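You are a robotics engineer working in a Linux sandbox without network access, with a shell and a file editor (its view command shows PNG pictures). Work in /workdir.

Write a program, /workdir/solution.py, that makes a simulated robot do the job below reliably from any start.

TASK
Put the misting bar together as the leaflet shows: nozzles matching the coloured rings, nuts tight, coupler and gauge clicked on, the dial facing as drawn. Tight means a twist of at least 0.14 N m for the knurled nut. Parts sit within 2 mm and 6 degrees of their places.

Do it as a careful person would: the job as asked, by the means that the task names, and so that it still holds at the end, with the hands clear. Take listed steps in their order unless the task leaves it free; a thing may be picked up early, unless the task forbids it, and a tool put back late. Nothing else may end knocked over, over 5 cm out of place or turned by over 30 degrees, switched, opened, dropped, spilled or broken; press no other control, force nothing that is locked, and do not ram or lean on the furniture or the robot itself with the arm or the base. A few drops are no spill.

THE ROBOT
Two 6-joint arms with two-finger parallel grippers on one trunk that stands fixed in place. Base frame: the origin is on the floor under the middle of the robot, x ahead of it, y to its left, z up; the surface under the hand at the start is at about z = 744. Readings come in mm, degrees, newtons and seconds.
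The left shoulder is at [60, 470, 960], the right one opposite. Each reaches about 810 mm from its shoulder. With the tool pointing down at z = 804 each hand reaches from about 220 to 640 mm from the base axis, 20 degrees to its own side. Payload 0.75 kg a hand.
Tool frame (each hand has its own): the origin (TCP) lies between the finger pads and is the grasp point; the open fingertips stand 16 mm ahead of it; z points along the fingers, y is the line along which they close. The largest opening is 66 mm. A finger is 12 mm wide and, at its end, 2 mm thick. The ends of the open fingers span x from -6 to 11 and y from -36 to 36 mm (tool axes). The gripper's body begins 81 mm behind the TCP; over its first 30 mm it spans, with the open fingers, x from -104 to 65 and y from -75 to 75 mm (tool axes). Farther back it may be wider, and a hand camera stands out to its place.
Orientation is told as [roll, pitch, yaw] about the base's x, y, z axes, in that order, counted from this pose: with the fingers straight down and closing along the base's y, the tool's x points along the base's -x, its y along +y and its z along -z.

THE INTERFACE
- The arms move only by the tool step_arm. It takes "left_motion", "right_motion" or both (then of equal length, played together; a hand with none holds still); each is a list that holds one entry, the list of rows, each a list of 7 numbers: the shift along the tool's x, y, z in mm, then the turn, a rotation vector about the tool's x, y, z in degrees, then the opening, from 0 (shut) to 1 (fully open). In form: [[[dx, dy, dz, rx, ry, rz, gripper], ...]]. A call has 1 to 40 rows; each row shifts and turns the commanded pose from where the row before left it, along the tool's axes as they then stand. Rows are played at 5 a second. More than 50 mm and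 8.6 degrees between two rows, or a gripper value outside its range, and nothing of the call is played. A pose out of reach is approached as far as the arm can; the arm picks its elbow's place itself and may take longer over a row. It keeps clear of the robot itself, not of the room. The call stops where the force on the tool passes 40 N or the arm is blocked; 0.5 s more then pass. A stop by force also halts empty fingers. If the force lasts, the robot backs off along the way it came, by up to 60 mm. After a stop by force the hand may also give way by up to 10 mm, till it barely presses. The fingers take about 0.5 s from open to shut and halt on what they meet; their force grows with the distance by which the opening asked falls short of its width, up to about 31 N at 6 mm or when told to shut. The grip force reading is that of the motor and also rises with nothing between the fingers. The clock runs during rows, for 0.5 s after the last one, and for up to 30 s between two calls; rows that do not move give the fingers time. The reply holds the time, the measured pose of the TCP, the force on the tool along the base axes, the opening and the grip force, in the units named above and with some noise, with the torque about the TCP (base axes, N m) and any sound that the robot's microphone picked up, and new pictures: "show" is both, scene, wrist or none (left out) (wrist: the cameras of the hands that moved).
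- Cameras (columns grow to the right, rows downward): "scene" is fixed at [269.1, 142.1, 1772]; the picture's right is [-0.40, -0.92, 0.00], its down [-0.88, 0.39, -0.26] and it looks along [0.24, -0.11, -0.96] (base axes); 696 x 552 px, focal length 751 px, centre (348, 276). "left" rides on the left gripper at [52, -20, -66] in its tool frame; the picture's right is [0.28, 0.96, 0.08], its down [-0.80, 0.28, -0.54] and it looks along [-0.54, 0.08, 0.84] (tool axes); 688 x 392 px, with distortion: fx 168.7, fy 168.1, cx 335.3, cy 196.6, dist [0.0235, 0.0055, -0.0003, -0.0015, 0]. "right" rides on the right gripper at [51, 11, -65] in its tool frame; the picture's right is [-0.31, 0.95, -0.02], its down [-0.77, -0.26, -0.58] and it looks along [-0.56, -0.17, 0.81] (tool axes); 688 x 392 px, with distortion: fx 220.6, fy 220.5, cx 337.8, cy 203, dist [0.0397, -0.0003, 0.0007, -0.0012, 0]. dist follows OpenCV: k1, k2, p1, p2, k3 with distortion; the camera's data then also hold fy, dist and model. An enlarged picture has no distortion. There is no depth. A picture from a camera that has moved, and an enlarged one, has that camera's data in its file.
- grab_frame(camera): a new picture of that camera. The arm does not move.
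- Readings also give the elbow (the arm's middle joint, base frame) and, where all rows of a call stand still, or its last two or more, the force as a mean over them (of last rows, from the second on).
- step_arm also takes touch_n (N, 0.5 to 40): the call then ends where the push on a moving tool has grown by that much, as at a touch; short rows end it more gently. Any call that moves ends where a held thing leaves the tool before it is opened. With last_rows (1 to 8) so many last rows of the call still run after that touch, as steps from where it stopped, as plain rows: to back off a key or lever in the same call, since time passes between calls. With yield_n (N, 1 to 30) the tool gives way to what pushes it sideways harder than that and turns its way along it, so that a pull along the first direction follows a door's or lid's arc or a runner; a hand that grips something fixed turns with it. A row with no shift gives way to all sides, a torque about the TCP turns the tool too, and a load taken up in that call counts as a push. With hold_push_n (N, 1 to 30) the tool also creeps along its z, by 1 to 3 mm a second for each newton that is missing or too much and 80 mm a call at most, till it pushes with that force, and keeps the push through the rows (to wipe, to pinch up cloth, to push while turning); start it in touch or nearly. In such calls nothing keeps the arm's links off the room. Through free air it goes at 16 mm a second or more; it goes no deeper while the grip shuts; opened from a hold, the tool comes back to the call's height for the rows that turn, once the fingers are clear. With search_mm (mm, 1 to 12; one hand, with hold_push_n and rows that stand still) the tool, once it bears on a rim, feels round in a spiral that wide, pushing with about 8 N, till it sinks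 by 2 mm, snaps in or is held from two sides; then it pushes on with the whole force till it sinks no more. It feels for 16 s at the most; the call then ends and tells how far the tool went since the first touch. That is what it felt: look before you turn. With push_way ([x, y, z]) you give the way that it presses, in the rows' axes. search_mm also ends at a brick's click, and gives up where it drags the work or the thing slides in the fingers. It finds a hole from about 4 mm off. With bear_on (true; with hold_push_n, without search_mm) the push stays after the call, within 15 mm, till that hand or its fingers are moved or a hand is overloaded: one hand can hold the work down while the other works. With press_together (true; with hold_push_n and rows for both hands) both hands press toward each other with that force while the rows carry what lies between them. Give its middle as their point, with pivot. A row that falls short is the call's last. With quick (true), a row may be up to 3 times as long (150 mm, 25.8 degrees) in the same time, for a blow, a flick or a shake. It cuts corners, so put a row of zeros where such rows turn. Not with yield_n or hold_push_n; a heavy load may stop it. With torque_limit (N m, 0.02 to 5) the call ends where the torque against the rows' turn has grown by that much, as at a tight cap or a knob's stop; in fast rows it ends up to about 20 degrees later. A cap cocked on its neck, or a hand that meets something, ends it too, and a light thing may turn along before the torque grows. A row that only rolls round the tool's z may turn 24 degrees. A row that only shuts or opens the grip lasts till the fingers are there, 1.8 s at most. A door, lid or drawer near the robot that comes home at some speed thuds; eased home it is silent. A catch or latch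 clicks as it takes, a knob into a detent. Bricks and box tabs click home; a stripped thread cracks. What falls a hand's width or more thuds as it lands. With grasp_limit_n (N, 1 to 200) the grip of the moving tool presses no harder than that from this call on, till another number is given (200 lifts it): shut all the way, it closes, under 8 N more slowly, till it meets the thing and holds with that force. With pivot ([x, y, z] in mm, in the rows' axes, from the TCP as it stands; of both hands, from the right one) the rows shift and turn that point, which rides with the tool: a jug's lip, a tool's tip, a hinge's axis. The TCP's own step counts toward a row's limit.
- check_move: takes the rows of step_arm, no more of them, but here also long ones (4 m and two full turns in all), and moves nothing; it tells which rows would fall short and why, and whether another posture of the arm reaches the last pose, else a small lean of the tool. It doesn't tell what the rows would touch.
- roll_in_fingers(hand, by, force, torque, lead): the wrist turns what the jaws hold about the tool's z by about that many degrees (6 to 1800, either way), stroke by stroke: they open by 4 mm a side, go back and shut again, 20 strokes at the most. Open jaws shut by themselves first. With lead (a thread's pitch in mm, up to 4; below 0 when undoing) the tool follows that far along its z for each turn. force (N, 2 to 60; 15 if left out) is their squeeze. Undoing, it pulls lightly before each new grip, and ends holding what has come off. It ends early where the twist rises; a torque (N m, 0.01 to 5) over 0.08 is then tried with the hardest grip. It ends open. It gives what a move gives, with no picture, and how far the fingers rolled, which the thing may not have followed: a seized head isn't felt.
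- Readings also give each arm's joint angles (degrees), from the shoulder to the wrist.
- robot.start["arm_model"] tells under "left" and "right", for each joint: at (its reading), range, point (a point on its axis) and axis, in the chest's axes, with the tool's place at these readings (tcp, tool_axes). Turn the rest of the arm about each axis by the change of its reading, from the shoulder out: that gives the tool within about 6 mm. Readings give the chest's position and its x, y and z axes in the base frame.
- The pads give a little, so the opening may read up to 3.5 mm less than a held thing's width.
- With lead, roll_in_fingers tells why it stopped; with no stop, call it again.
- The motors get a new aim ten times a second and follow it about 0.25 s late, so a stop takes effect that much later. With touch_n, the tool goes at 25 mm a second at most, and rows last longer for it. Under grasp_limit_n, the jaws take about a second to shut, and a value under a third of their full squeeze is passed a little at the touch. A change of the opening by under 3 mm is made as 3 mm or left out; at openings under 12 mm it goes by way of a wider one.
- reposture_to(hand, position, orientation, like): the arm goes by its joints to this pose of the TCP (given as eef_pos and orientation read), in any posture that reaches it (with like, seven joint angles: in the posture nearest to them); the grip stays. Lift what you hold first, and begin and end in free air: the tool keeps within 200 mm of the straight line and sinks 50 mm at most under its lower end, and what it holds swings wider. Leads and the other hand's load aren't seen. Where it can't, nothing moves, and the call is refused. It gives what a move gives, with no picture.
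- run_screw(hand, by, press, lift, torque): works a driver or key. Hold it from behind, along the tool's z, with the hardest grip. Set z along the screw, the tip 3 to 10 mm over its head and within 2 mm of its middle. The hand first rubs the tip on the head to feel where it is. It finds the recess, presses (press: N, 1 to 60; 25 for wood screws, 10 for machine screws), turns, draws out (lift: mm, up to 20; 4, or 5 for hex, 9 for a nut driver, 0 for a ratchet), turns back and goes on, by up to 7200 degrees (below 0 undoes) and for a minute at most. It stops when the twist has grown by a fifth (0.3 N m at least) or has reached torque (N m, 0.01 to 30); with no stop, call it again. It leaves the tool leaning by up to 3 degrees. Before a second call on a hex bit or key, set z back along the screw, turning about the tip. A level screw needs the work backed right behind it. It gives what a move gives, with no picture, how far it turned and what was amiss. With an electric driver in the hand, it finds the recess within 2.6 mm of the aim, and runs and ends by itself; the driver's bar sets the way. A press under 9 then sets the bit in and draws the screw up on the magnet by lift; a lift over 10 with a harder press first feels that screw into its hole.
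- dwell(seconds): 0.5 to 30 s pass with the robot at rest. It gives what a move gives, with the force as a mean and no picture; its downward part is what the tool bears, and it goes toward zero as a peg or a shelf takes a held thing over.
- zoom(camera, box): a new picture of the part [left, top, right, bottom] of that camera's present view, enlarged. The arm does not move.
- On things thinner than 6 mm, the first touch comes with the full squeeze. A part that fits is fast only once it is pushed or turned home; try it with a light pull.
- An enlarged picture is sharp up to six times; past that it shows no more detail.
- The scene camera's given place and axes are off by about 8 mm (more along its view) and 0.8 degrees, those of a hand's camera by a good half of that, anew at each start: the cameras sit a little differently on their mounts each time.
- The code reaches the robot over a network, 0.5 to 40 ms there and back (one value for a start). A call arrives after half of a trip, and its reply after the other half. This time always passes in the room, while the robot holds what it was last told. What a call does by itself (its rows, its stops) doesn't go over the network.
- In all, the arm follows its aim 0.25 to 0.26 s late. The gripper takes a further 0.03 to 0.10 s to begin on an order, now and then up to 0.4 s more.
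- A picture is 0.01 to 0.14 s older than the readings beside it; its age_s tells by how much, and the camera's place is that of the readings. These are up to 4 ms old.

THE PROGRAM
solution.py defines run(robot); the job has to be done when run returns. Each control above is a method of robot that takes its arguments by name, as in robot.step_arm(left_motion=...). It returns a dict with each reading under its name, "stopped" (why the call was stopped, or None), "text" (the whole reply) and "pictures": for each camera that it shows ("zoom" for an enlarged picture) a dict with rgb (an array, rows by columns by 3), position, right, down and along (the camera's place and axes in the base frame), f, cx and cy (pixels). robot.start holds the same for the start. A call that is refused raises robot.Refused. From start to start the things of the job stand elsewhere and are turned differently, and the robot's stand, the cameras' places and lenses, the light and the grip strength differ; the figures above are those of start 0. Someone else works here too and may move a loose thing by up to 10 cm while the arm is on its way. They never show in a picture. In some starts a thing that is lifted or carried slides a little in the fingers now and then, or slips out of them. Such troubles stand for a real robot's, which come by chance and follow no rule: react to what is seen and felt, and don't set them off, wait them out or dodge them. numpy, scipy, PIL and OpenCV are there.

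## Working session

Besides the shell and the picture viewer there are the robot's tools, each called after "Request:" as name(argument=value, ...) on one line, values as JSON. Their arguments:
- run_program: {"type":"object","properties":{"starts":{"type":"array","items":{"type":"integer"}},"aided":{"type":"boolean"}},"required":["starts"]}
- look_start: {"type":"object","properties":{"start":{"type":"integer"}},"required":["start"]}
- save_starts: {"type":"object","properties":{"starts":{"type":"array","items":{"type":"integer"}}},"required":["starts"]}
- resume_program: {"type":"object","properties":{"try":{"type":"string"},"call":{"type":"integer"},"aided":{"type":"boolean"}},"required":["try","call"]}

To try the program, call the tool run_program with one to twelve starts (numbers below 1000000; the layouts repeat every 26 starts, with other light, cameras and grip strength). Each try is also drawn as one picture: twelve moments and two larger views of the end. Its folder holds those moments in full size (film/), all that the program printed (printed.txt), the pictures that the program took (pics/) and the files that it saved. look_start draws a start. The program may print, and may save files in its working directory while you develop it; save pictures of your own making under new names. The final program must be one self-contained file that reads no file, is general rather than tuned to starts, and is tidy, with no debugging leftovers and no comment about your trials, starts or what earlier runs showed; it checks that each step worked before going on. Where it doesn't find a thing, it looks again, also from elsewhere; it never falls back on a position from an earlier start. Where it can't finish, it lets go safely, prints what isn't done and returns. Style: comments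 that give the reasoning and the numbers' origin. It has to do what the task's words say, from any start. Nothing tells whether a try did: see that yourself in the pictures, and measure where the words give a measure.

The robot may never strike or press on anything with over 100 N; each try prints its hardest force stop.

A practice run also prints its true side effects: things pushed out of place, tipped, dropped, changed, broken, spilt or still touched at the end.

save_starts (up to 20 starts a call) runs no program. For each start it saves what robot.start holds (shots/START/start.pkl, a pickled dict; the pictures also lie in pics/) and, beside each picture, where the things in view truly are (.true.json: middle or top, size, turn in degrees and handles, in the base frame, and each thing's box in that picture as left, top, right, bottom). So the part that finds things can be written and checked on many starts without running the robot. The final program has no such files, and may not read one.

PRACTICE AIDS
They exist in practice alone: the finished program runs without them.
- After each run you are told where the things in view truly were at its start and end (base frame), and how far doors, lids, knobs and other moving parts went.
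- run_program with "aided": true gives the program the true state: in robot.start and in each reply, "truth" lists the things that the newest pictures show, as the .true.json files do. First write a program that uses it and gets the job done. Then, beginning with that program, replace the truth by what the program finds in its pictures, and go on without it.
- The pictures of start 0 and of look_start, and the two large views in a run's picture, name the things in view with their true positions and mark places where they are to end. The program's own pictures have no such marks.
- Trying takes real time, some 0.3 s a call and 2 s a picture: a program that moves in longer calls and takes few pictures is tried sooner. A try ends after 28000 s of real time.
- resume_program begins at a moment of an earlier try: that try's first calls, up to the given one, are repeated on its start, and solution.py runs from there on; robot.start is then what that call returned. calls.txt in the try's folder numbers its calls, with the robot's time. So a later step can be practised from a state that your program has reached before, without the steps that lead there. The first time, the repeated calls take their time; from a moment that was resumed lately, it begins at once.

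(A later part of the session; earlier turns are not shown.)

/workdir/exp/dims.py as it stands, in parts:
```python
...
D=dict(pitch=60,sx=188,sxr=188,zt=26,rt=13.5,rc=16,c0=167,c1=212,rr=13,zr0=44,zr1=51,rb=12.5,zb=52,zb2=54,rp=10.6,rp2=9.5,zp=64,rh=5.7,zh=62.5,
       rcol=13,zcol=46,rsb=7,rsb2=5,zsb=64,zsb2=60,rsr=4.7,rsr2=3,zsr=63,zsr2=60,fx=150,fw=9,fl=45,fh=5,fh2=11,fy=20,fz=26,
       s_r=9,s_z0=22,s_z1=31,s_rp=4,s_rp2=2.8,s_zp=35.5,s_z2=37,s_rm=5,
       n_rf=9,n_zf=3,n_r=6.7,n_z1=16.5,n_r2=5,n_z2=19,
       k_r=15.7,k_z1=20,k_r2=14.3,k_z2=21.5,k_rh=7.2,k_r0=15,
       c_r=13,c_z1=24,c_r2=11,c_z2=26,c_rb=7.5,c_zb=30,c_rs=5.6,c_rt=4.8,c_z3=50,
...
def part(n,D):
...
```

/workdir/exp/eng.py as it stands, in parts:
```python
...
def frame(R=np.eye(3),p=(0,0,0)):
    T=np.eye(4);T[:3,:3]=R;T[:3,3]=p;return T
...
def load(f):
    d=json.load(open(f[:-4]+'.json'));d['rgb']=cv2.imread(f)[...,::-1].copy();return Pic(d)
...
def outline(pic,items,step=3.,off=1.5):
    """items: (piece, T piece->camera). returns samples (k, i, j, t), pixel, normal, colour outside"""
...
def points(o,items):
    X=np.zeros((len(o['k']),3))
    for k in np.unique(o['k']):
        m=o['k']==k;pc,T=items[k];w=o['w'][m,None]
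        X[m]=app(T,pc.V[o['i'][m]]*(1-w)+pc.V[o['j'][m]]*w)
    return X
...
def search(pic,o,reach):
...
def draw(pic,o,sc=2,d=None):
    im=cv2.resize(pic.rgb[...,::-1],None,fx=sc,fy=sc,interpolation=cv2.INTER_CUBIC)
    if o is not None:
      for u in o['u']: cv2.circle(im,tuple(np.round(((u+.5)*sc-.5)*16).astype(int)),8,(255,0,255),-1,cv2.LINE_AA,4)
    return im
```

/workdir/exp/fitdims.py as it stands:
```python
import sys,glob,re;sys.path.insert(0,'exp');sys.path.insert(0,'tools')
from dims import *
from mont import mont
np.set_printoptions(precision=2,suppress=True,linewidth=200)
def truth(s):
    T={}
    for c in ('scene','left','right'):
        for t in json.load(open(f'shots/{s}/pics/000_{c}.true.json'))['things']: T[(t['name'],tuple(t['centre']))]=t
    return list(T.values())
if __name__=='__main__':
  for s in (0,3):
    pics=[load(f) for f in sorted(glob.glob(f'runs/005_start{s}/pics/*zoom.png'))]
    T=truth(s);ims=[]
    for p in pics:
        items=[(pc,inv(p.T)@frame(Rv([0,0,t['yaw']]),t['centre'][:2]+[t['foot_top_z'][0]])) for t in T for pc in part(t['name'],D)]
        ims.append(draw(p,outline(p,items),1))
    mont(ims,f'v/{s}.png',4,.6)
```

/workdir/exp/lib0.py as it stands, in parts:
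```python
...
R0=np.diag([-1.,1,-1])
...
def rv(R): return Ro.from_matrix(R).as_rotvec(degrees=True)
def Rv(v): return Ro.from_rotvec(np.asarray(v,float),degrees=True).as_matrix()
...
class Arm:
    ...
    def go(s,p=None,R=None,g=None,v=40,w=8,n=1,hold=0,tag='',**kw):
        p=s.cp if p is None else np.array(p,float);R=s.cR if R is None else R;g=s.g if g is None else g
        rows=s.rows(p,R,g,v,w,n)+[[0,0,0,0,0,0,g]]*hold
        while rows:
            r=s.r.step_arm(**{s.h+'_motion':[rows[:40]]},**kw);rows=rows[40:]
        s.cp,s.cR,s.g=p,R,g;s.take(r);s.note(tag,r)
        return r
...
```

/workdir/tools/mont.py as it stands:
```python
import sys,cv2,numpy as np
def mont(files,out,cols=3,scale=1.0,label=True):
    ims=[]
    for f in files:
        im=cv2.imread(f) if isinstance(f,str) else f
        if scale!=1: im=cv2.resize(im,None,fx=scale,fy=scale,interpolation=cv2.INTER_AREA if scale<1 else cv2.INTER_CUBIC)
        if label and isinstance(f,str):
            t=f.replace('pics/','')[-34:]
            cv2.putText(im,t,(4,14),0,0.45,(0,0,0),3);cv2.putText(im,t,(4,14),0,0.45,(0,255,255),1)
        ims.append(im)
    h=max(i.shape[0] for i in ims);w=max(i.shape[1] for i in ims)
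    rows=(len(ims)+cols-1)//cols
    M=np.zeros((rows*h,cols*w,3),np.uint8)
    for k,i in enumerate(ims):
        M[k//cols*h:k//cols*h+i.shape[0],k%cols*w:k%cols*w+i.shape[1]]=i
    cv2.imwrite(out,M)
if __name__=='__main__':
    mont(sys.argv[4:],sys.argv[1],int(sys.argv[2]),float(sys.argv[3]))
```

```bash
cd /workdir; cat > exp/fitdims2.py <<'E'
import sys,glob,re,pickle,time;sys.path.insert(0,'exp');sys.path.insert(0,'tools')
from fitdims import *
from scipy.optimize import least_squares
def cam(T0,x): return frame(Rv(x[3:])@T0[:3,:3],T0[:3,3]+x[:3])
S={}
for s,run in ((0,'005'),(3,'005'),(2,'006'),(4,'006')):
    pics=[load(f) for f in sorted(glob.glob(f'runs/{run}_start{s}/pics/*zoom.png'))]
    sc=load(f'shots/{s}/pics/000_scene.png')
    B=[t for t in json.load(open(f'shots/{s}/pics/000_scene.true.json'))['things'] if 'box' in t and 'bar' not in t['name']]
    def res(x):
        o=[]
        for t in B:
            u=sc.px(app(inv(cam(sc.T,x)),np.concatenate([p.V for p in part(t['name'],D)])+(t['centre'][:2]+[t['foot_top_z'][0]])))+.5
            o+=list((u.min(0)+u.max(0))/2-(np.array(t['box'][:2])+t['box'][2:])/2)
        return np.r_[o,x[:3]/30]
    x=least_squares(res,np.zeros(6),loss='soft_l1',f_scale=.5).x;print(s,x)
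    obj=[[t['name'],frame(Rv([0,0,t['yaw']]),t['centre'][:2]+[t['foot_top_z'][0]])] for t in truth(s)]
    Tc=cam(sc.T,x);z=obj[0][1][2,3]
    for nm,p in (('gauge',pics[-1] if s in(2,4) else pics[-2]),('coupler',pics[-2] if s in (2,4) else pics[-1])):
        im=cv2.GaussianBlur(p.im,(0,0),2);r,g,b=im.transpose(2,0,1)
        ms=[(r>2*g)&(r>1.6*b),(im.max(2)<70)&(b<1.15*r)] if nm=='gauge' else [(b>1.5*g)&(b>1.8*r),(r>2*b)&(g>1.6*b)]
        cs=[]
        for m in ms:
            n,l,st,c=cv2.connectedComponentsWithStats(m.astype(np.uint8));k=[i for i in range(1,n) if st[i,4]>800]
            i=min(k,key=lambda i:np.linalg.norm(c[i]-p.size/2));d=Tc[:3,:3]@p.ray(c[i]);cs.append(Tc[:3,3]+d*(z+13-Tc[2,3])/d[2])
        a=cs[1]-cs[0];a/=np.linalg.norm(a)
        obj.append([nm,frame(np.array([np.cross([0,0,1],a),[0,0,1],a]).T,cs[0]-12*a)])
    S[s]=dict(pics=pics,T=Tc,obj=obj,obj0=[o[1].copy() for o in obj])
keys=list(D);D0=dict(D)
for it,reach in enumerate([14,14,10,10,8,6,4,3,3,2,2]):
    names=set(o[0] for v in S.values() for o in v['obj'])
    M={n:part(n,D) for n in names};dV={n:np.array([np.concatenate([p.V for p in part(n,{**D,k:D[k]+.01})]) for k in keys]) for n in names}
    dV={n:(dV[n]-np.concatenate([p.V for p in M[n]]))/.01 for n in names};off={n:np.r_[0,np.cumsum([len(p.V) for p in M[n]])] for n in names}
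    N=len(keys)+sum(6+6*len(v['obj']) for v in S.values());H=np.zeros((N,N));gv=np.zeros(N);b=len(keys);allr=[]
    for s,v in S.items():
        v['b']=b;v['ims']=[]
        for p in v['pics']:
            Ti=inv(v['T']);items=[];own=[]
            for oi,(n,T) in enumerate(v['obj']):
                for pi,pc in enumerate(M[n]): items.append((pc,Ti@T));own.append((oi,off[n][pi]))
            o=outline(p,items);own=np.array(own)
            if o is None or not len(o['k']):continue
            d,ok,y=search(p,o,reach);X=points(o,items)
            ok&=(o['cin']!='mesh')|(reach<5)
            a=np.c_[o['n']*p.f,-(o['n']*p.f*X[:,:2]).sum(1)/X[:,2]]/X[:,2:];aw=a@v['T'][:3,:3].T;Xw=app(v['T'],X)
            J=np.zeros((len(d),N));J[:,b:b+3]=-aw;J[:,b+3:b+6]=-np.cross(Xw-v['T'][:3,3],aw)*np.pi/180
            for oi in np.unique(own[o['k'],0]):
                m=own[o['k'],0]==oi;n,T=v['obj'][oi];c=b+6+6*oi
                J[m,c:c+3]=aw[m];J[m,c+3:c+6]=np.cross(Xw[m]-T[:3,3],aw[m])*np.pi/180
                of=own[o['k'][m],1];w=o['w'][m,None]
                J[m,:len(keys)]=np.einsum('knc,nc->nk',dV[n][:,of+o['i'][m]]*(1-w)+dV[n][:,of+o['j'][m]]*w,aw[m]@T[:3,:3])
            w=ok/(1+(d/(reach/3))**2)**2/4;H+=J.T@(J*w[:,None]);gv+=J.T@(w*d);allr+=list(d[ok])
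            v['ims'].append(draw(p,o,1))
        H[range(b,b+6),range(b,b+6)]+=1e-2
        for oi,(n,T) in enumerate(v['obj']):
            c=b+6+6*oi;T0=v['obj0'][oi];e=np.r_[T0[:3,3]-T[:3,3],rv(T0[:3,:3]@T[:3,:3].T)]
            w=1/np.array([.3,.3,.02,.02,.02,.5] if n not in('gauge','coupler') else [10,10,.5,10,10,10])**2
            H[range(c,c+6),range(c,c+6)]+=w;gv[c:c+6]+=w*e
        b+=6+6*len(v['obj'])
    for i,k in enumerate(keys):
        w=1e4 if it<2 else 1/4;H[i,i]+=w+2;gv[i]+=w*(D0[k]-D[k])
    x=np.linalg.solve(H,gv)
    for i,k in enumerate(keys): D[k]+=x[i]
    for v in S.values():
        b=v['b'];v['T']=cam(v['T'],x[b:b+6])
        for oi,o in enumerate(v['obj']): o[1]=cam(o[1],x[b+6+6*oi:b+12+6*oi])
    print(it,len(allr),np.median(np.abs(allr)))
print({k:round(float(D[k]),2) for k in keys})
for v in S.values():
    print([(o[0],o[1][2,3]-v['obj'][0][1][2,3],np.degrees(np.arcsin(o[1][2,2]))) for o in v['obj'][-2:]])
mont([S[3]['ims'][i] for i in(0,4,8)]+[S[2]['ims'][i] for i in(4,-1,-2)]+[S[4]['ims'][i] for i in(0,5,-1)],'v/a.png',3,1)
E
time python3 exp/fitdims2.py
```

```text
0 [-10.55   2.78   5.86   0.11  -0.06   0.15]
3 [-1.45  3.09  1.1  -0.34 -0.77 -0.43]
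2 [-0.28  0.02  1.93  0.82  0.07 -0.95]Traceback (most recent call last):
  File "/workdir/exp/fitdims2.py", line 25, in <module>
    i=min(k,key=lambda i:np.linalg.norm(c[i]-p.size/2));d=Tc[:3,:3]@p.ray(c[i]);cs.append(Tc[:3,3]+d*(z+13-Tc[2,3])/d[2])
ValueError: min() iterable argument is empty

real	0m2.108s
user	0m1.899s
sys	0m0.313s
```

View /workdir/v/a.png

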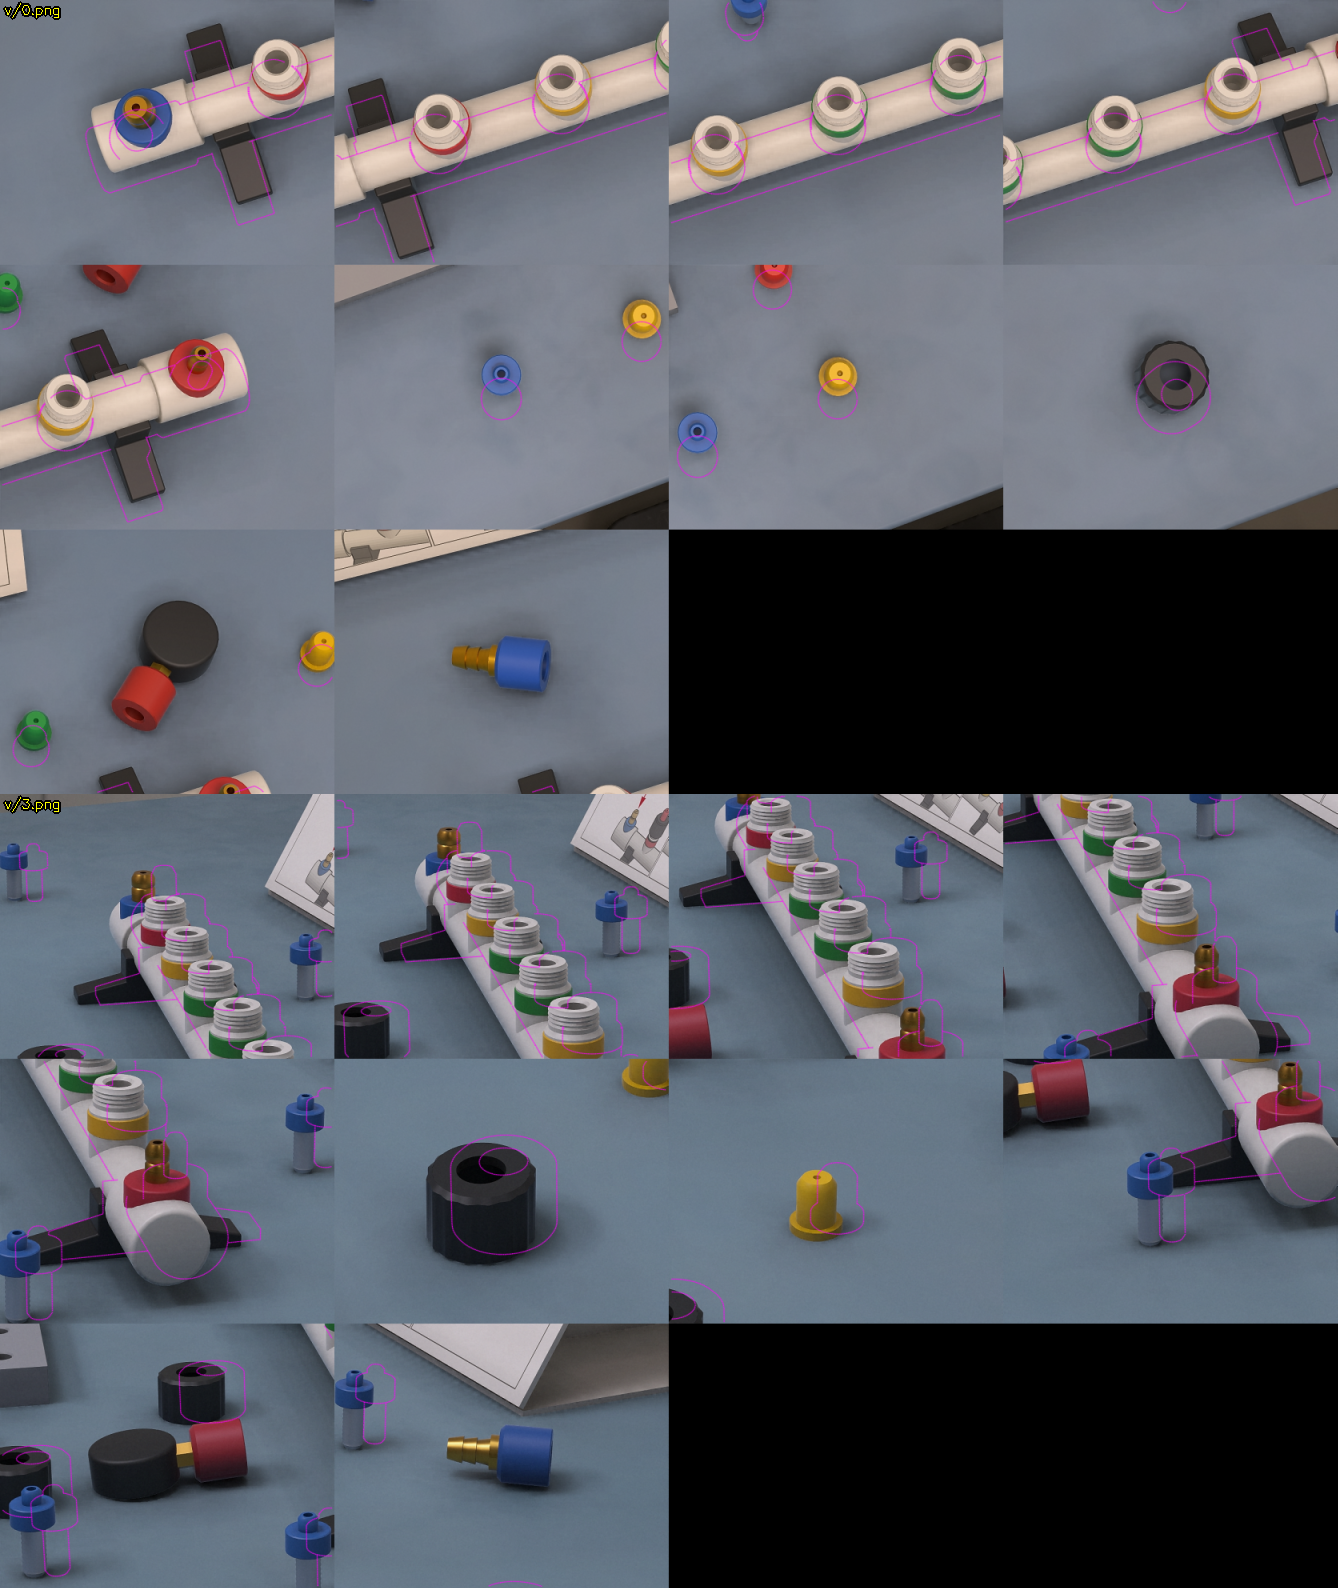

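```bash
cd /workdir; python3 - <<'E'
s=open('exp/fitdims2.py').read()
s=s.replace("            i=min(k,","            if not k: break\n            i=min(k,").replace("        a=cs[1]-cs[0]","        if len(cs)<2: print('no',s,nm);continue\n        a=cs[1]-cs[0]").replace(">800",">500")
s=s.replace("for i in(0,4,8)]+[S[2]['ims'][i] for i in(4,-1,-2)]+[S[4]['ims'][i] for i in(0,5,-1)]","for i in(4,8,9)]+[S[2]['ims'][i] for i in(4,-1)]+[S[4]['ims'][i] for i in(0,)]")
open('exp/fitdims2.py','w').write(s)
E
time python3 exp/fitdims2.py
```

```text
0 [-10.55   2.78   5.86   0.11  -0.06   0.15]
3 [-1.45  3.09  1.1  -0.34 -0.77 -0.43]
2 [-0.28  0.02  1.93  0.82  0.07 -0.95]
no 2 coupler
4 [ 1.7  10.82 17.46  0.3   0.58  0.27]
0 26375 2.0198459995113143
1 26885 1.0329377621404576
2 26513 0.8720377602212638
3 26846 0.33444385015090966
4 26802 0.23275511694936446
5 26673 0.21254914404005995
6 27134 0.20764254013180256
7 26619 0.19448713981692356
8 26591 0.18933605026320224
9 25210 0.1677082336605017
10 25300 0.1656027746786008
{'pitch': 59.98, 'sx': 187.95, 'sxr': 187.98, 'zt': 25.7, 'rt': 13.5, 'rc': 16.5, 'c0': 165.77, 'c1': 212.01, 'rr': 13.33, 'zr0': 42.1, 'zr1': 50.88, 'rb': 12.79, 'zb': 51.75, 'zb2': 53.81, 'rp': 11.05, 'rp2': 10.29, 'zp': 63.65, 'rh': 5.7, 'zh': 62.5, 'rcol': 13.39, 'zcol': 45.69, 'rsb': 6.69, 'rsb2': 4.93, 'zsb': 61.8, 'zsb2': 58.63, 'rsr': 4.96, 'rsr2': 3.27, 'zsr': 61.77, 'zsr2': 58.62, 'fx': 151.99, 'fw': 8.71, 'fl': 44.74, 'fh': 5.42, 'fh2': 10.97, 'fy': 19.97, 'fz': 25.38, 's_r': 8.92, 's_z0': 21.92, 's_z1': 30.79, 's_rp': 3.96, 's_rp2': 2.9, 's_zp': 35.35, 's_z2': 36.8, 's_rm': 5.09, 'n_rf': 8.96, 'n_zf': 2.9, 'n_r': 6.75, 'n_z1': 16.08, 'n_r2': 4.98, 'n_z2': 18.87, 'k_r': 16.2, 'k_z1': 19.66, 'k_r2': 14.57, 'k_z2': 21.34, 'k_rh': 7.35, 'k_r0': 15.78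, 'c_r': 12.75, 'c_z1': 21.42, 'c_r2': 10.35, 'c_z2': 23.55, 'c_rb': 7.75, 'c_zb': 27.36, 'c_rs': 5.52, 'c_rt': 4.16, 'c_z3': 47.68, 'g_r': 12.79, 'g_z1': 21.83, 'g_r2': 9.42, 'g_z2': 24.53, 'g_zc': 49.3, 'g_R': 19.41, 'g_b': 12.32, 'g_f': 11.02}
[('gauge', np.float64(12.968195275664925), np.float64(-2.2522042858580678)), ('coupler', np.float64(12.997017532083419), np.float64(0.856172385146932))]
[('gauge', np.float64(12.96191489473847), np.float64(0.19028021953297425)), ('coupler', np.float64(13.033609601540206), np.float64(0.4292890393127439))]
[('knurled nut', np.float64(0.00015129678911307565), np.float64(89.99978759388262)), ('gauge', np.float64(12.989288859259318), np.float64(3.463543069027791))]
[('gauge', np.float64(13.024366296741732), np.float64(-1.189894371448379)), ('coupler', np.float64(12.962348780159573), np.float64(0.23938493475004224))]
real	0m18.672s
user	0m32.634s
sys	0m0.591s
```

View /workdir/v/a.png

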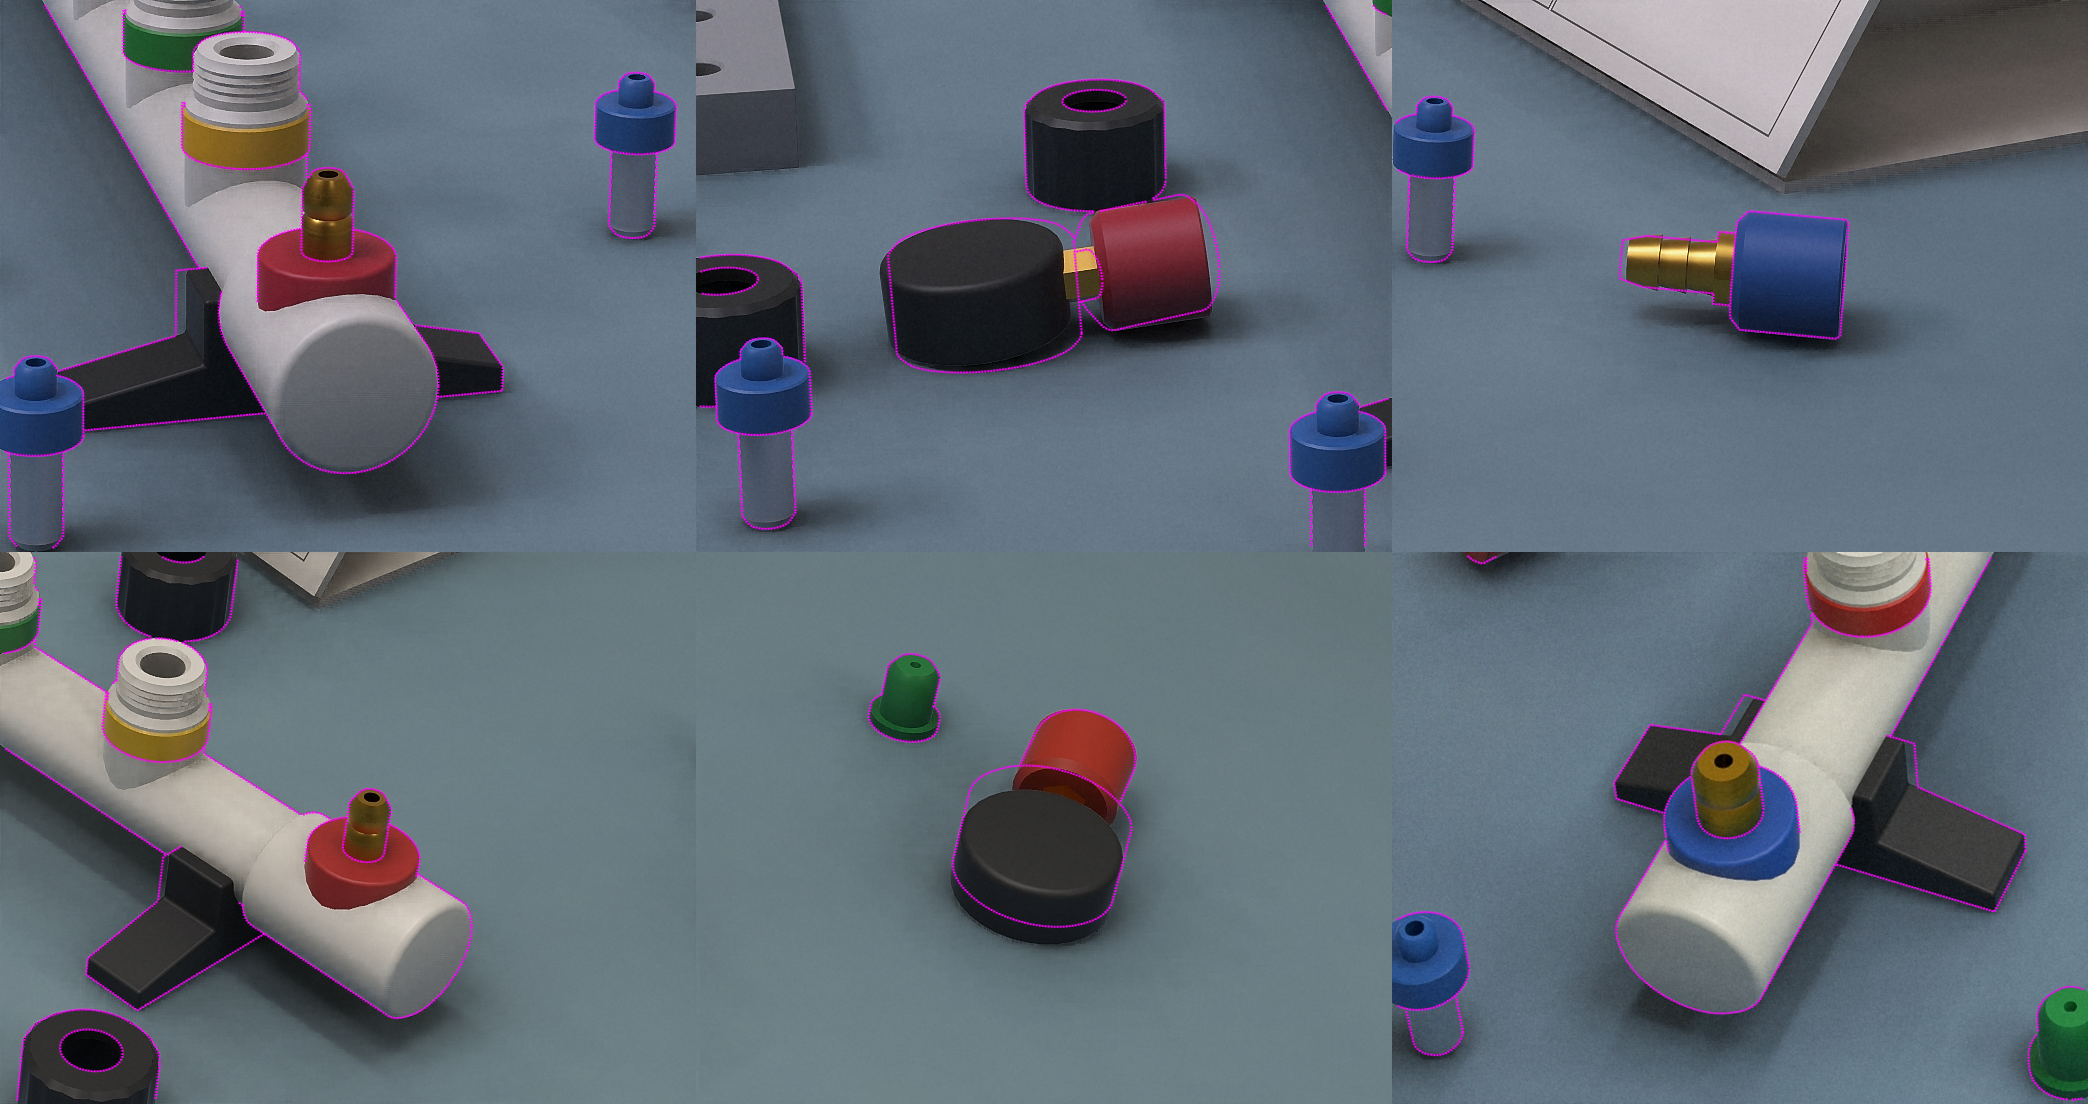

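```bash
cd /workdir; cat >> exp/dims.py <<'E'
D.update({'pitch': 60, 'sx': 188, 'sxr': 188, 'zt': 25.8, 'rt': 13.5, 'rc': 16.5, 'c0': 165.8, 'c1': 212.0, 'rr': 13.33, 'zr0': 42.2, 'zr1': 51, 'rb': 12.8, 'zb': 51.85, 'zb2': 53.9, 'rp': 11.05, 'rp2': 10.3, 'zp': 63.75, 'rcol': 13.4, 'zcol': 45.8, 'rsb': 6.7, 'rsb2': 4.93, 'zsb': 61.9, 'zsb2': 58.7, 'rsr': 4.96, 'rsr2': 3.27, 'zsr': 61.9, 'zsr2': 58.7, 'fx': 152, 'fw': 8.7, 'fl': 44.75, 'fh': 5.5, 'fh2': 11.1, 'fy': 18, 'fz': 25.5, 's_r': 8.92, 's_z0': 22, 's_z1': 30.9, 's_rp': 3.96, 's_rp2': 2.9, 's_zp': 35.45, 's_z2': 36.9, 's_rm': 5.09, 'n_rf': 8.96, 'n_zf': 2.9, 'n_r': 6.75, 'n_z1': 16.08, 'n_r2': 4.98, 'n_z2': 18.87, 'k_r': 16.2, 'k_z1': 19.66, 'k_r2': 14.57, 'k_z2': 21.34, 'k_rh': 7.35, 'k_r0': 15.78, 'c_r': 12.8, 'c_z1': 21.42, 'c_r2': 10.35, 'c_z2': 23.55, 'c_rb': 7.75, 'c_zb': 27.36, 'c_rs': 5.52, 'c_rt': 4.5, 'c_z3': 46, 'g_r': 12.8, 'g_z1': 21.5, 'g_r2': 10.4, 'g_z2': 23.6, 'g_zc': 50, 'g_R': 19, 'g_b': 10, 'g_f': 10})
E
sed -i 's/\[14,14,10,10,8,6,4,3,3,2,2\]/[25,25,20,20,14,14,14,14,10,10,10,8,6,4,3,3,2,2]/; s/1e4 if it<2/1e4 if it<5/; s/^print({k:round(float(D\[k\]),2) for k in keys})/print({k:round(float(D[k]),2) for k in keys if k[:2] in ("g_","c_") or k[0]=="f"})/' exp/fitdims2.py
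sed -i "s/^mont(.*/mont([i[140:420,170:530] for i in [S[3]['ims'][8],S[3]['ims'][9],S[2]['ims'][-1],S[0]['ims'][-1],S[0]['ims'][-2],S[4]['ims'][-1]]],'v\/a.png',3,1)/" exp/fitdims2.py;  python3 exp/fitdims2.py | tail -6
```

```text
17 25936 0.16851864805085484
{'fx': 151.99, 'fw': 8.71, 'fl': 44.74, 'fh': 5.41, 'fh2': 11.44, 'fy': 17.79, 'fz': 25.33, 'c_r': 12.76, 'c_z1': 21.26, 'c_r2': 10.31, 'c_z2': 23.49, 'c_rb': 7.78, 'c_zb': 27.27, 'c_rs': 5.66, 'c_rt': 4.67, 'c_z3': 46.16, 'g_r': 12.84, 'g_z1': 21.34, 'g_r2': 11.03, 'g_z2': 23.09, 'g_zc': 49.42, 'g_R': 19.42, 'g_b': 8.93, 'g_f': 10.22}
[('gauge', np.float64(12.94733161292072), np.float64(-5.099272679377617)), ('coupler', np.float64(13.005752023190212), np.float64(0.5800751206281487))]
[('gauge', np.float64(13.084030890749318), np.float64(-5.379060217723859)), ('coupler', np.float64(13.083747238927913), np.float64(0.6081594045495636))]
[('knurled nut', np.float64(0.0001342196110272198), np.float64(89.99980583640492)), ('gauge', np.float64(12.978337043217834), np.float64(-4.322365987443889))]
[('gauge', np.float64(13.012433038222639), np.float64(-5.494385057261752)), ('coupler', np.float64(12.948936856099067), np.float64(0.09601198484963387))]
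```

View /workdir/v/a.png

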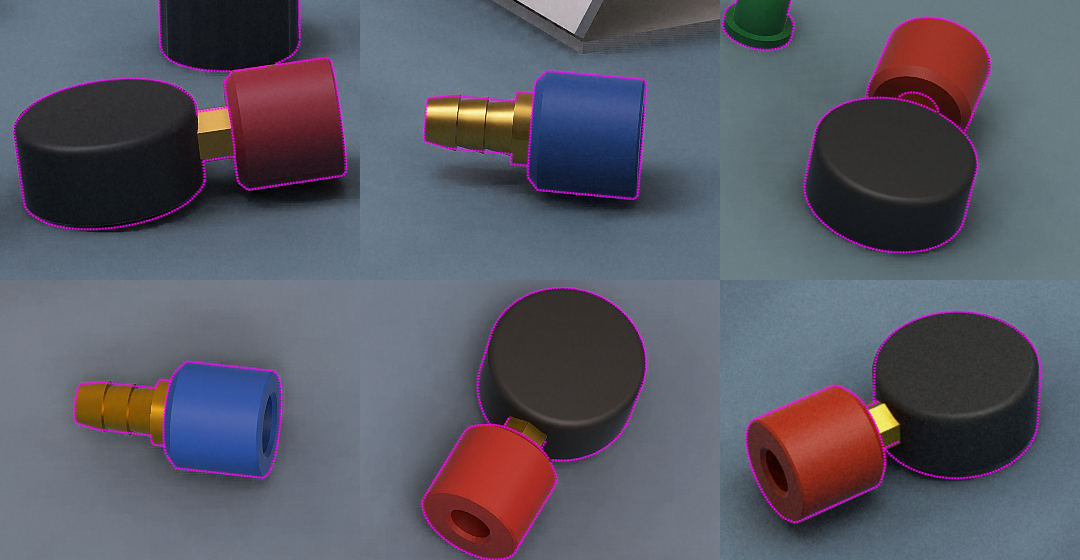

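```bash
cd /workdir; cat >> exp/dims.py <<'E'
D.update({'fh2':11.4,'fy':17.8,'c_r': 12.78, 'c_z1': 21.3, 'c_r2': 10.5, 'c_z2': 23.4, 'c_rb': 7.78, 'c_zb': 27.27, 'c_rs': 5.66, 'c_rt': 4.67, 'c_z3': 46.16, 'g_r': 12.8, 'g_z1': 21.3, 'g_r2': 10.7, 'g_z2': 23.3, 'g_zc': 49.42, 'g_R': 19.42, 'g_b': 9.3, 'g_f': 9.9})
E
cat exp/lib0.py > solution.py; cat >> solution.py <<'E'
def run(robot):
    log=[];rng=np.random.default_rng(int(abs(robot.start['left_eef_pos'][0])*10))
    L=Arm(robot,'left',log);Rr=Arm(robot,'right',log)
    bar=robot.start['truth'][0];c=np.array(bar['centre']);z0=bar['foot_top_z'][0]
    L.go([250,400,1000],R0);Rr.go([250,-400,1000],R0)
    shots=[]
    for a,sg in ((L,1),(Rr,-1)):
        sh=np.array([60,470*sg,960]);k=0
        while k<22:
            p=np.array([c[0]+rng.uniform(-110,10),c[1]+rng.uniform(-220,220),z0+rng.uniform(105,200)])
            az=np.degrees(np.arctan2(*(p-sh)[1::-1]))
            R=Rv([0,0,az+rng.uniform(-60,60)])@Rv([0,-rng.uniform(-10,30)*(rng.random()<.6),0])@Rv([0,0,rng.uniform(-40,40)+sg*rng.uniform(-40,110)])@R0
            w=p-200*R[:,2]
            if np.linalg.norm(w-sh)>590: continue
            k+=1
            a.go(p,R,tag='pose',hold=2)
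            r=robot.grab_frame(camera=a.h)
            shots.append(dict(h=a.h,kind='pose',r=log[-1]['r'],qc=log[-1]['qc'],pic=r['pictures'][a.h]))
        a.go([330,sg*430,z0+75],R0)
        for g in (1,.6,.3,0):
            a.go(g=g,hold=4,tag='grip')
            r=robot.grab_frame(camera=a.h)
            shots.append(dict(h=a.h,kind='grip',r=log[-1]['r'],pic=r['pictures'][a.h]))
            r=robot.zoom(camera=a.h,box=[190,90,490,261])
            shots.append(dict(h=a.h,kind='gripz',r=log[-1]['r'],pic=r['pictures']['zoom']))
        a.go([250,sg*400,1000],R0,g=1)
    pickle.dump(dict(shots=shots,start={k:v for k,v in robot.start.items() if k!='pictures'}),open('log.pkl','wb'))
    print('\n'*3000)
E
```

```text
(no output)
```

Request:
run_program(starts=[5,7,16], aided=true)

```text
start 5: the program ran to its end; ended at 145 s after 118 calls; force stops 0; side effects: none; picture: runs/007_start5/film.png
truly, at the start (base frame, mm): misting bar middle [461.0, -73.0, 776.0], turned -76.0 degrees; strainer middle [262.0, -420.0, 762.0], turned 51.0 degrees; red nozzle middle [385.0, 166.0, 753.0], turned -58.0 degrees; strainer middle [340.0, 318.0, 762.0], turned -128.0 degrees; yellow nozzle middle [563.0, -168.0, 753.0], turned -11.0 degrees; strainer middle [344.0, 266.0, 762.0], turned 20.0 degrees; green nozzle middle [621.0, -358.0, 753.0], turned -124.0 degrees; strainer middle [302.0, -260.0, 762.0], turned 51.0 degrees; green nozzle middle [259.0, 130.0, 753.0], turned 161.0 degrees; strainer middle [549.0, -134.0, 762.0], turned -81.0 degrees; yellow nozzle middle [352.0, -245.0, 753.0], turned -155.0 degrees; knurled nut middle [537.0, -442.0, 755.0], turned -165.0 degrees; knurled nut middle [562.0, -307.0, 755.0], turned 147.0 degrees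; knurled nut middle [377.0, -160.0, 755.0], turned 128.0 degrees; knurled nut middle [422.0, -370.0, 755.0], turned 63.0 degrees; knurled nut middle [283.0, -113.0, 755.0], turned -71.0 degrees
truly, at the end (base frame, mm): misting bar middle [461.0, -73.0, 776.0], turned -76.0 degrees; strainer middle [262.0, -420.0, 762.0], turned 51.0 degrees; red nozzle middle [385.0, 166.0, 753.0], turned -58.0 degrees; strainer middle [340.0, 318.0, 762.0], turned -128.0 degrees; yellow nozzle middle [563.0, -168.0, 753.0], turned -11.0 degrees; strainer middle [344.0, 266.0, 762.0], turned 20.0 degrees; green nozzle middle [621.0, -358.0, 753.0], turned -124.0 degrees; strainer middle [302.0, -260.0, 762.0], turned 51.0 degrees; green nozzle middle [259.0, 130.0, 753.0], turned 161.0 degrees; strainer middle [549.0, -134.0, 762.0], turned -81.0 degrees; yellow nozzle middle [352.0, -245.0, 753.0], turned -155.0 degrees; knurled nut middle [537.0, -442.0, 755.0], turned -165.0 degrees; knurled nut middle [562.0, -307.0, 755.0], turned 147.0 degrees; knurled nut middle [377.0, -160.0, 755.0], turned 128.0 degrees; knurled nut middle [422.0, -370.0, 755.0], turned 63.0 degrees; knurled nut middle [283.0, -113.0, 755.0], turned -71.0 degrees

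start 7: the program ran to its end; ended at 128 s after 118 calls; force stops 1, the hardest at 46 N; side effects: none; picture: runs/007_start7/film.png
truly, at the start (base frame, mm): misting bar middle [490.0, 49.0, 781.0], turned -90.0 degrees; strainer middle [363.0, 49.0, 768.0], turned 156.0 degrees; red nozzle middle [694.0, -142.0, 759.0], turned 145.0 degrees; strainer middle [285.0, 26.0, 768.0], turned 95.0 degrees; yellow nozzle middle [322.0, -155.0, 759.0], turned -96.0 degrees; strainer middle [364.0, -17.0, 768.0], turned -72.0 degrees; green nozzle middle [333.0, -255.0, 759.0], turned -44.0 degrees; strainer middle [262.0, 200.0, 768.0], turned 10.0 degrees; green nozzle middle [400.0, -255.0, 759.0], turned -151.0 degrees; strainer middle [400.0, 362.0, 768.0], turned -102.0 degrees; yellow nozzle middle [412.0, -33.0, 759.0], turned 15.0 degrees; knurled nut middle [595.0, 145.0, 760.0], turned -18.0 degrees; knurled nut middle [494.0, -201.0, 760.0], turned 164.0 degrees; knurled nut middle [297.0, -47.0, 760.0], turned 103.0 degrees; knurled nut middle [299.0, 366.0, 760.0], turned -47.0 degrees; knurled nut middle [365.0, -71.0, 760.0], turned 66.0 degrees
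truly, at the end (base frame, mm): misting bar middle [490.0, 49.0, 781.0], turned -90.0 degrees; strainer middle [307.0, 56.0, 757.0], turned -152.0 degrees; red nozzle middle [694.0, -142.0, 759.0], turned 145.0 degrees; strainer middle [285.0, 26.0, 768.0], turned 95.0 degrees; yellow nozzle middle [322.0, -155.0, 759.0], turned -96.0 degrees; strainer middle [364.0, -17.0, 768.0], turned -72.0 degrees; green nozzle middle [333.0, -255.0, 759.0], turned -44.0 degrees; strainer middle [262.0, 200.0, 768.0], turned 10.0 degrees; green nozzle middle [400.0, -255.0, 759.0], turned -151.0 degrees; strainer middle [400.0, 362.0, 768.0], turned -102.0 degrees; yellow nozzle middle [412.0, -33.0, 759.0], turned 15.0 degrees; knurled nut middle [595.0, 145.0, 760.0], turned -18.0 degrees; knurled nut middle [494.0, -201.0, 760.0], turned 164.0 degrees; knurled nut middle [297.0, -47.0, 760.0], turned 103.0 degrees; knurled nut middle [299.0, 366.0, 760.0], turned -47.0 degrees; knurled nut middle [365.0, -71.0, 760.0], turned 66.0 degrees

start 16: the program ran to its end; ended at 118 s after 118 calls; force stops 0; side effects: none; picture: runs/007_start16/film.png
truly, at the start (base frame, mm): misting bar middle [471.0, 51.0, 762.0], turned -89.0 degrees; strainer middle [552.0, 150.0, 749.0], turned -100.0 degrees; red nozzle middle [387.0, -169.0, 740.0], turned 133.0 degrees; strainer middle [435.0, 327.0, 749.0], turned 2.0 degrees; yellow nozzle middle [431.0, -290.0, 740.0], turned -59.0 degrees; strainer middle [352.0, -26.0, 749.0], turned 64.0 degrees; green nozzle middle [316.0, -8.0, 740.0], turned 5.0 degrees; strainer middle [288.0, -120.0, 749.0], turned -75.0 degrees; green nozzle middle [559.0, -161.0, 740.0], turned -139.0 degrees; strainer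 middle [611.0, -39.0, 749.0], turned 6.0 degrees; yellow nozzle middle [261.0, 2.0, 740.0], turned 129.0 degrees; knurled nut middle [321.0, -252.0, 741.0], turned 98.0 degrees; knurled nut middle [256.0, -330.0, 741.0], turned -93.0 degrees; knurled nut middle [382.0, 192.0, 741.0], turned 75.0 degrees; knurled nut middle [545.0, -353.0, 741.0], turned 98.0 degrees; knurled nut middle [324.0, -82.0, 741.0], turned -95.0 degrees
truly, at the end (base frame, mm): misting bar middle [472.0, 52.0, 762.0], turned -89.0 degrees; strainer middle [552.0, 150.0, 749.0], turned -100.0 degrees; red nozzle middle [387.0, -169.0, 740.0], turned 133.0 degrees; strainer middle [435.0, 327.0, 749.0], turned 2.0 degrees; yellow nozzle middle [431.0, -290.0, 740.0], turned -59.0 degrees; strainer middle [352.0, -26.0, 749.0], turned 64.0 degrees; green nozzle middle [316.0, -8.0, 740.0], turned 5.0 degrees; strainer middle [288.0, -120.0, 749.0], turned -75.0 degrees; green nozzle middle [559.0, -161.0, 740.0], turned -139.0 degrees; strainer middle [611.0, -39.0, 749.0], turned 6.0 degrees; yellow nozzle middle [261.0, 2.0, 740.0], turned 129.0 degrees; knurled nut middle [321.0, -252.0, 741.0], turned 98.0 degrees; knurled nut middle [256.0, -330.0, 741.0], turned -93.0 degrees; knurled nut middle [382.0, 192.0, 741.0], turned 75.0 degrees; knurled nut middle [324.0, -82.0, 741.0], turned -95.0 degrees; hose coupler middle [395.0, 13.0, 743.0], turned -71.0 degrees
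```

```bash
cd /workdir; ls runs/007_start5/pics | grep -c png;  python3 tools/mont.py v/a.png 3 .9 $(ls runs/007_start5/pics/*.png | sed -n '4,6p;26,27p;30,33p'); grep grip runs/007_start5/printed.txt | sed 's/cmd.*T \[/[/'
```

```text
63
grip left t 65.1 [-0.06 -0.14  0.  ] w 66.0 
grip left t 66.9 [0.07 0.14 0.01] w 40.0 
grip left t 68.7 [0.06 0.13 0.01] w 20.1 
grip left t 70.5 [0.13 0.11 0.05] w 0.0 
grip right t 137.8 [-0.01  0.2  -0.03] w 66.0 
grip right t 139.6 [-0.03 -0.05  0.05] w 40.0 
grip right t 141.3 [-0.03  0.2  -0.03] w 20.1 
grip right t 143.1 [ 0.04 -0.11  0.02] w 0.0 
```

View /workdir/v/a.png

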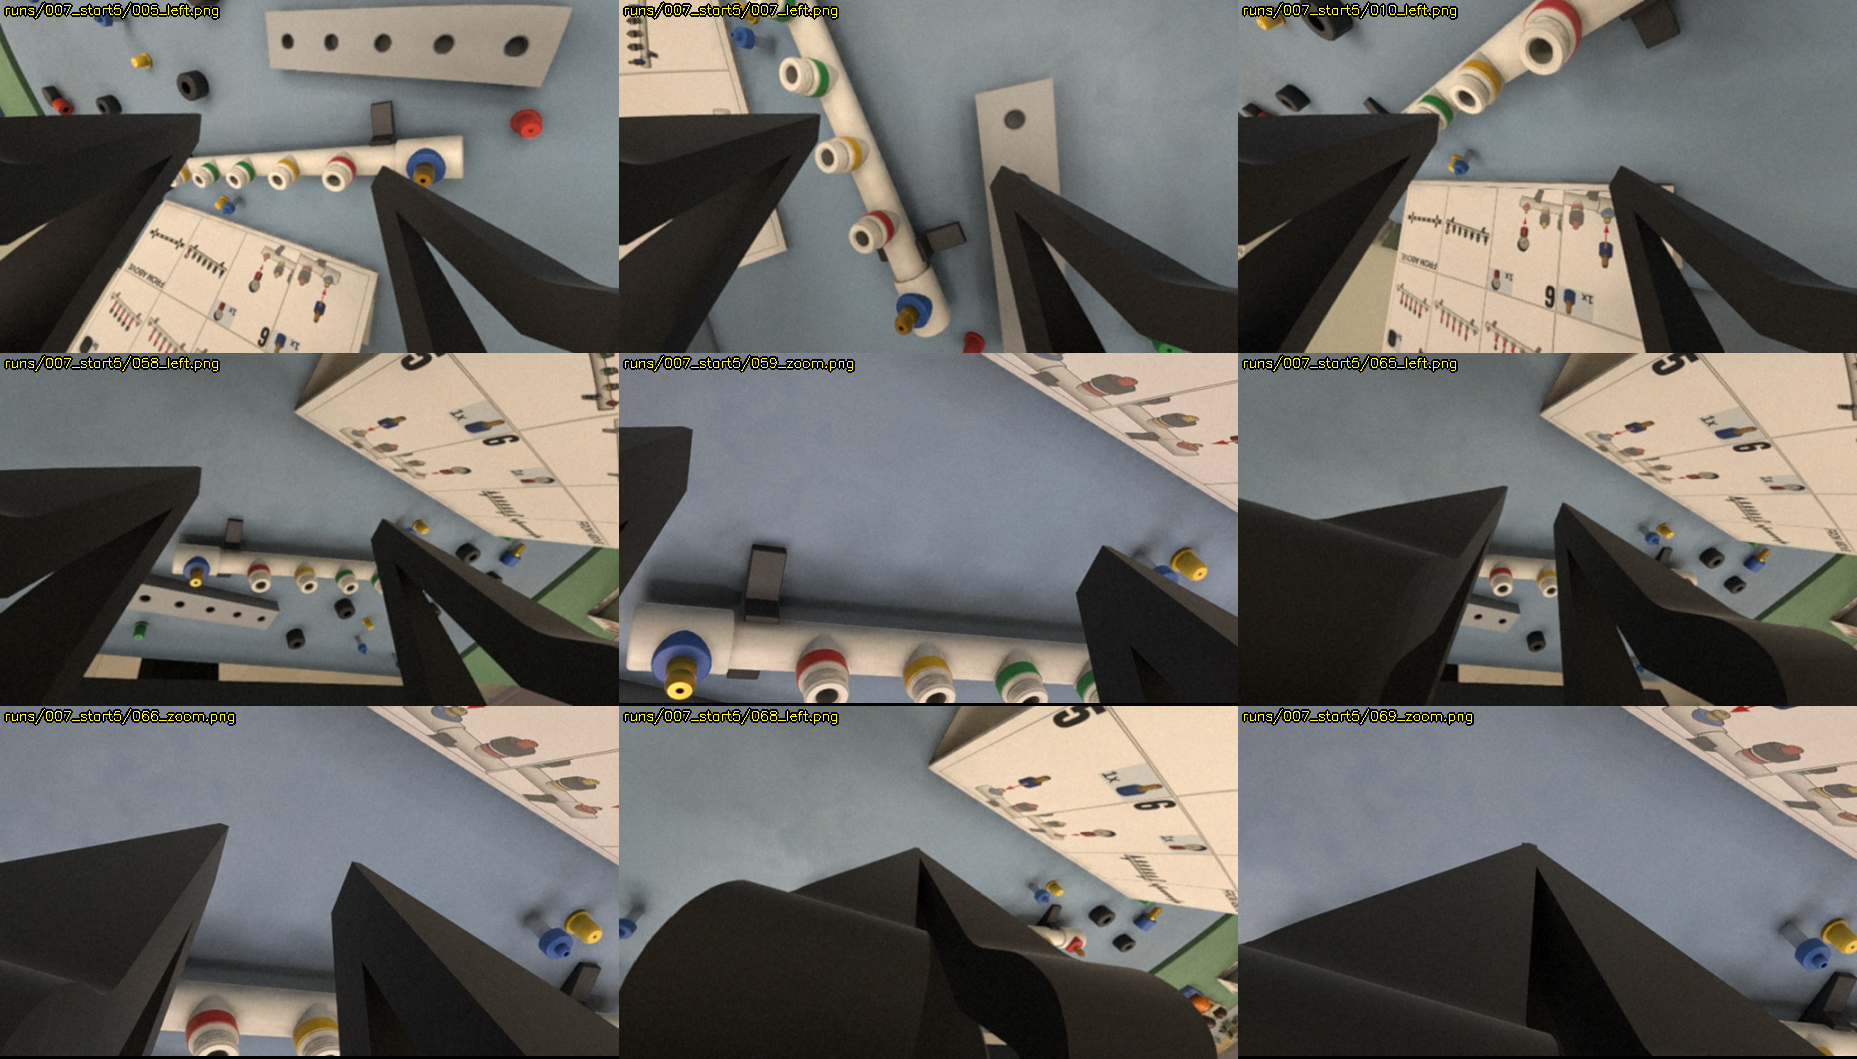

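```bash
cd /workdir; cat > exp/chk.py <<'E'
import sys;sys.path.insert(0,'exp')
from lib0 import *
for s in (5,7,16):
    d=pickle.load(open(f'runs/007_start{s}/log.pkl','rb'));n={'left':0,'right':0}
    for i,x in enumerate(d['shots']):
        if x['kind']!='pose':continue
        h=x['h'];q=np.array(x['r'][h+'_joint angles'])[[0,1,3,4,5,6]]
        if (np.abs(q-x['qc']).max()>3 or x['r']['stopped']) and n[h]<2:
            n[h]+=1;print(s,i,h,q,x['qc'],x['r']['stopped'],[l for l in x['r']['text'].split('\n') if not l.startswith(('left_','right_','chest','time','truth'))])
E
python3 exp/chk.py
```

```text
5 11 left [  42.9   34.2   67.7    4.    78.1 -175.2] [  43.28   46.71   41.84    3.42   94.9  -247.95] None ['left hand out of reach, approached as far as the arm can: row 14 (row 14: joint 6 at its end (1 is at the shoulder); short by 2.0 mm and 4.0 degrees)', "left joints allow a turn about the tool's z of: [0.0, -350.0]"]
5 12 left [  43.    34.3   67.6    4.    78.2 -175.2] [ 48.    45.14  44.95  -0.02  89.95 -24.98] None ['left hand out of reach, approached as far as the arm can: row 1 (row 1: joint 6 at its end (1 is at the shoulder); short by 2.0 mm and 8.0 degrees)', "left joints allow a turn about the tool's z of: [0.0, -350.0]"]
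7 50 right [  51.6   39.4   68.2  -21.3   63.5 -175. ] [  49.89   33.47   78.74  -19.26   49.1  -213.93] None ['right hand out of reach, approached as far as the arm can: row 17 (row 17: joint 6 at its end (1 is at the shoulder); short by 2.0 mm and 8.0 degrees)', "right joints allow a turn about the tool's z of: [350.0, 0.0]"]
7 51 right [  51.6   39.4   68.3  -21.3   63.4 -175.1] [  49.24   31.97   66.61    0.03   81.46 -309.79] None ['right hand out of reach, approached as far as the arm can: row 1 (row 1: joint 6 at its end (1 is at the shoulder); short by 7.0 mm and 8.0 degrees)', "right joints allow a turn about the tool's z of: [350.0, 0.0]"]
16 5 left [  46.2   46.    60.4    0.9   75.2 -175.3] [  45.26   39.99   69.17    1.17   71.75 -240.64] None ['left hand out of reach, approached as far as the arm can: row 13 (row 13: joint 6 at its end (1 is at the shoulder); short by 3.0 mm and 8.0 degrees)', "left joints allow a turn about the tool's z of: [0.0, -350.0]"]
16 6 left [  61.8   15.4  100.3  -13.5   66.6 -149.2] [  31.21    8.87  109.35    0.52   49.87 -249.49] None ["left joints allow a turn about the tool's z of: [20.0, -320.0]"]
16 30 right [44.1 34.8 72.9 24.7 57.8 64.2] [45.23 41.6  63.91 26.48 57.59 67.83] None ['right hand out of reach, approached as far as the arm can: row 12 (row 12: the arm would meet the other arm; short by 37.0 mm and 4.0 degrees)', "right joints allow a turn about the tool's z of: [110.0, -60.0]"]
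16 31 right [ 41.   20.8 105.4  -1.3  50.7 -43.1] [ 43.17  24.89 100.21   0.83  49.59 -39.72] None ["right joints allow a turn about the tool's z of: [210.0, -130.0]"]
```

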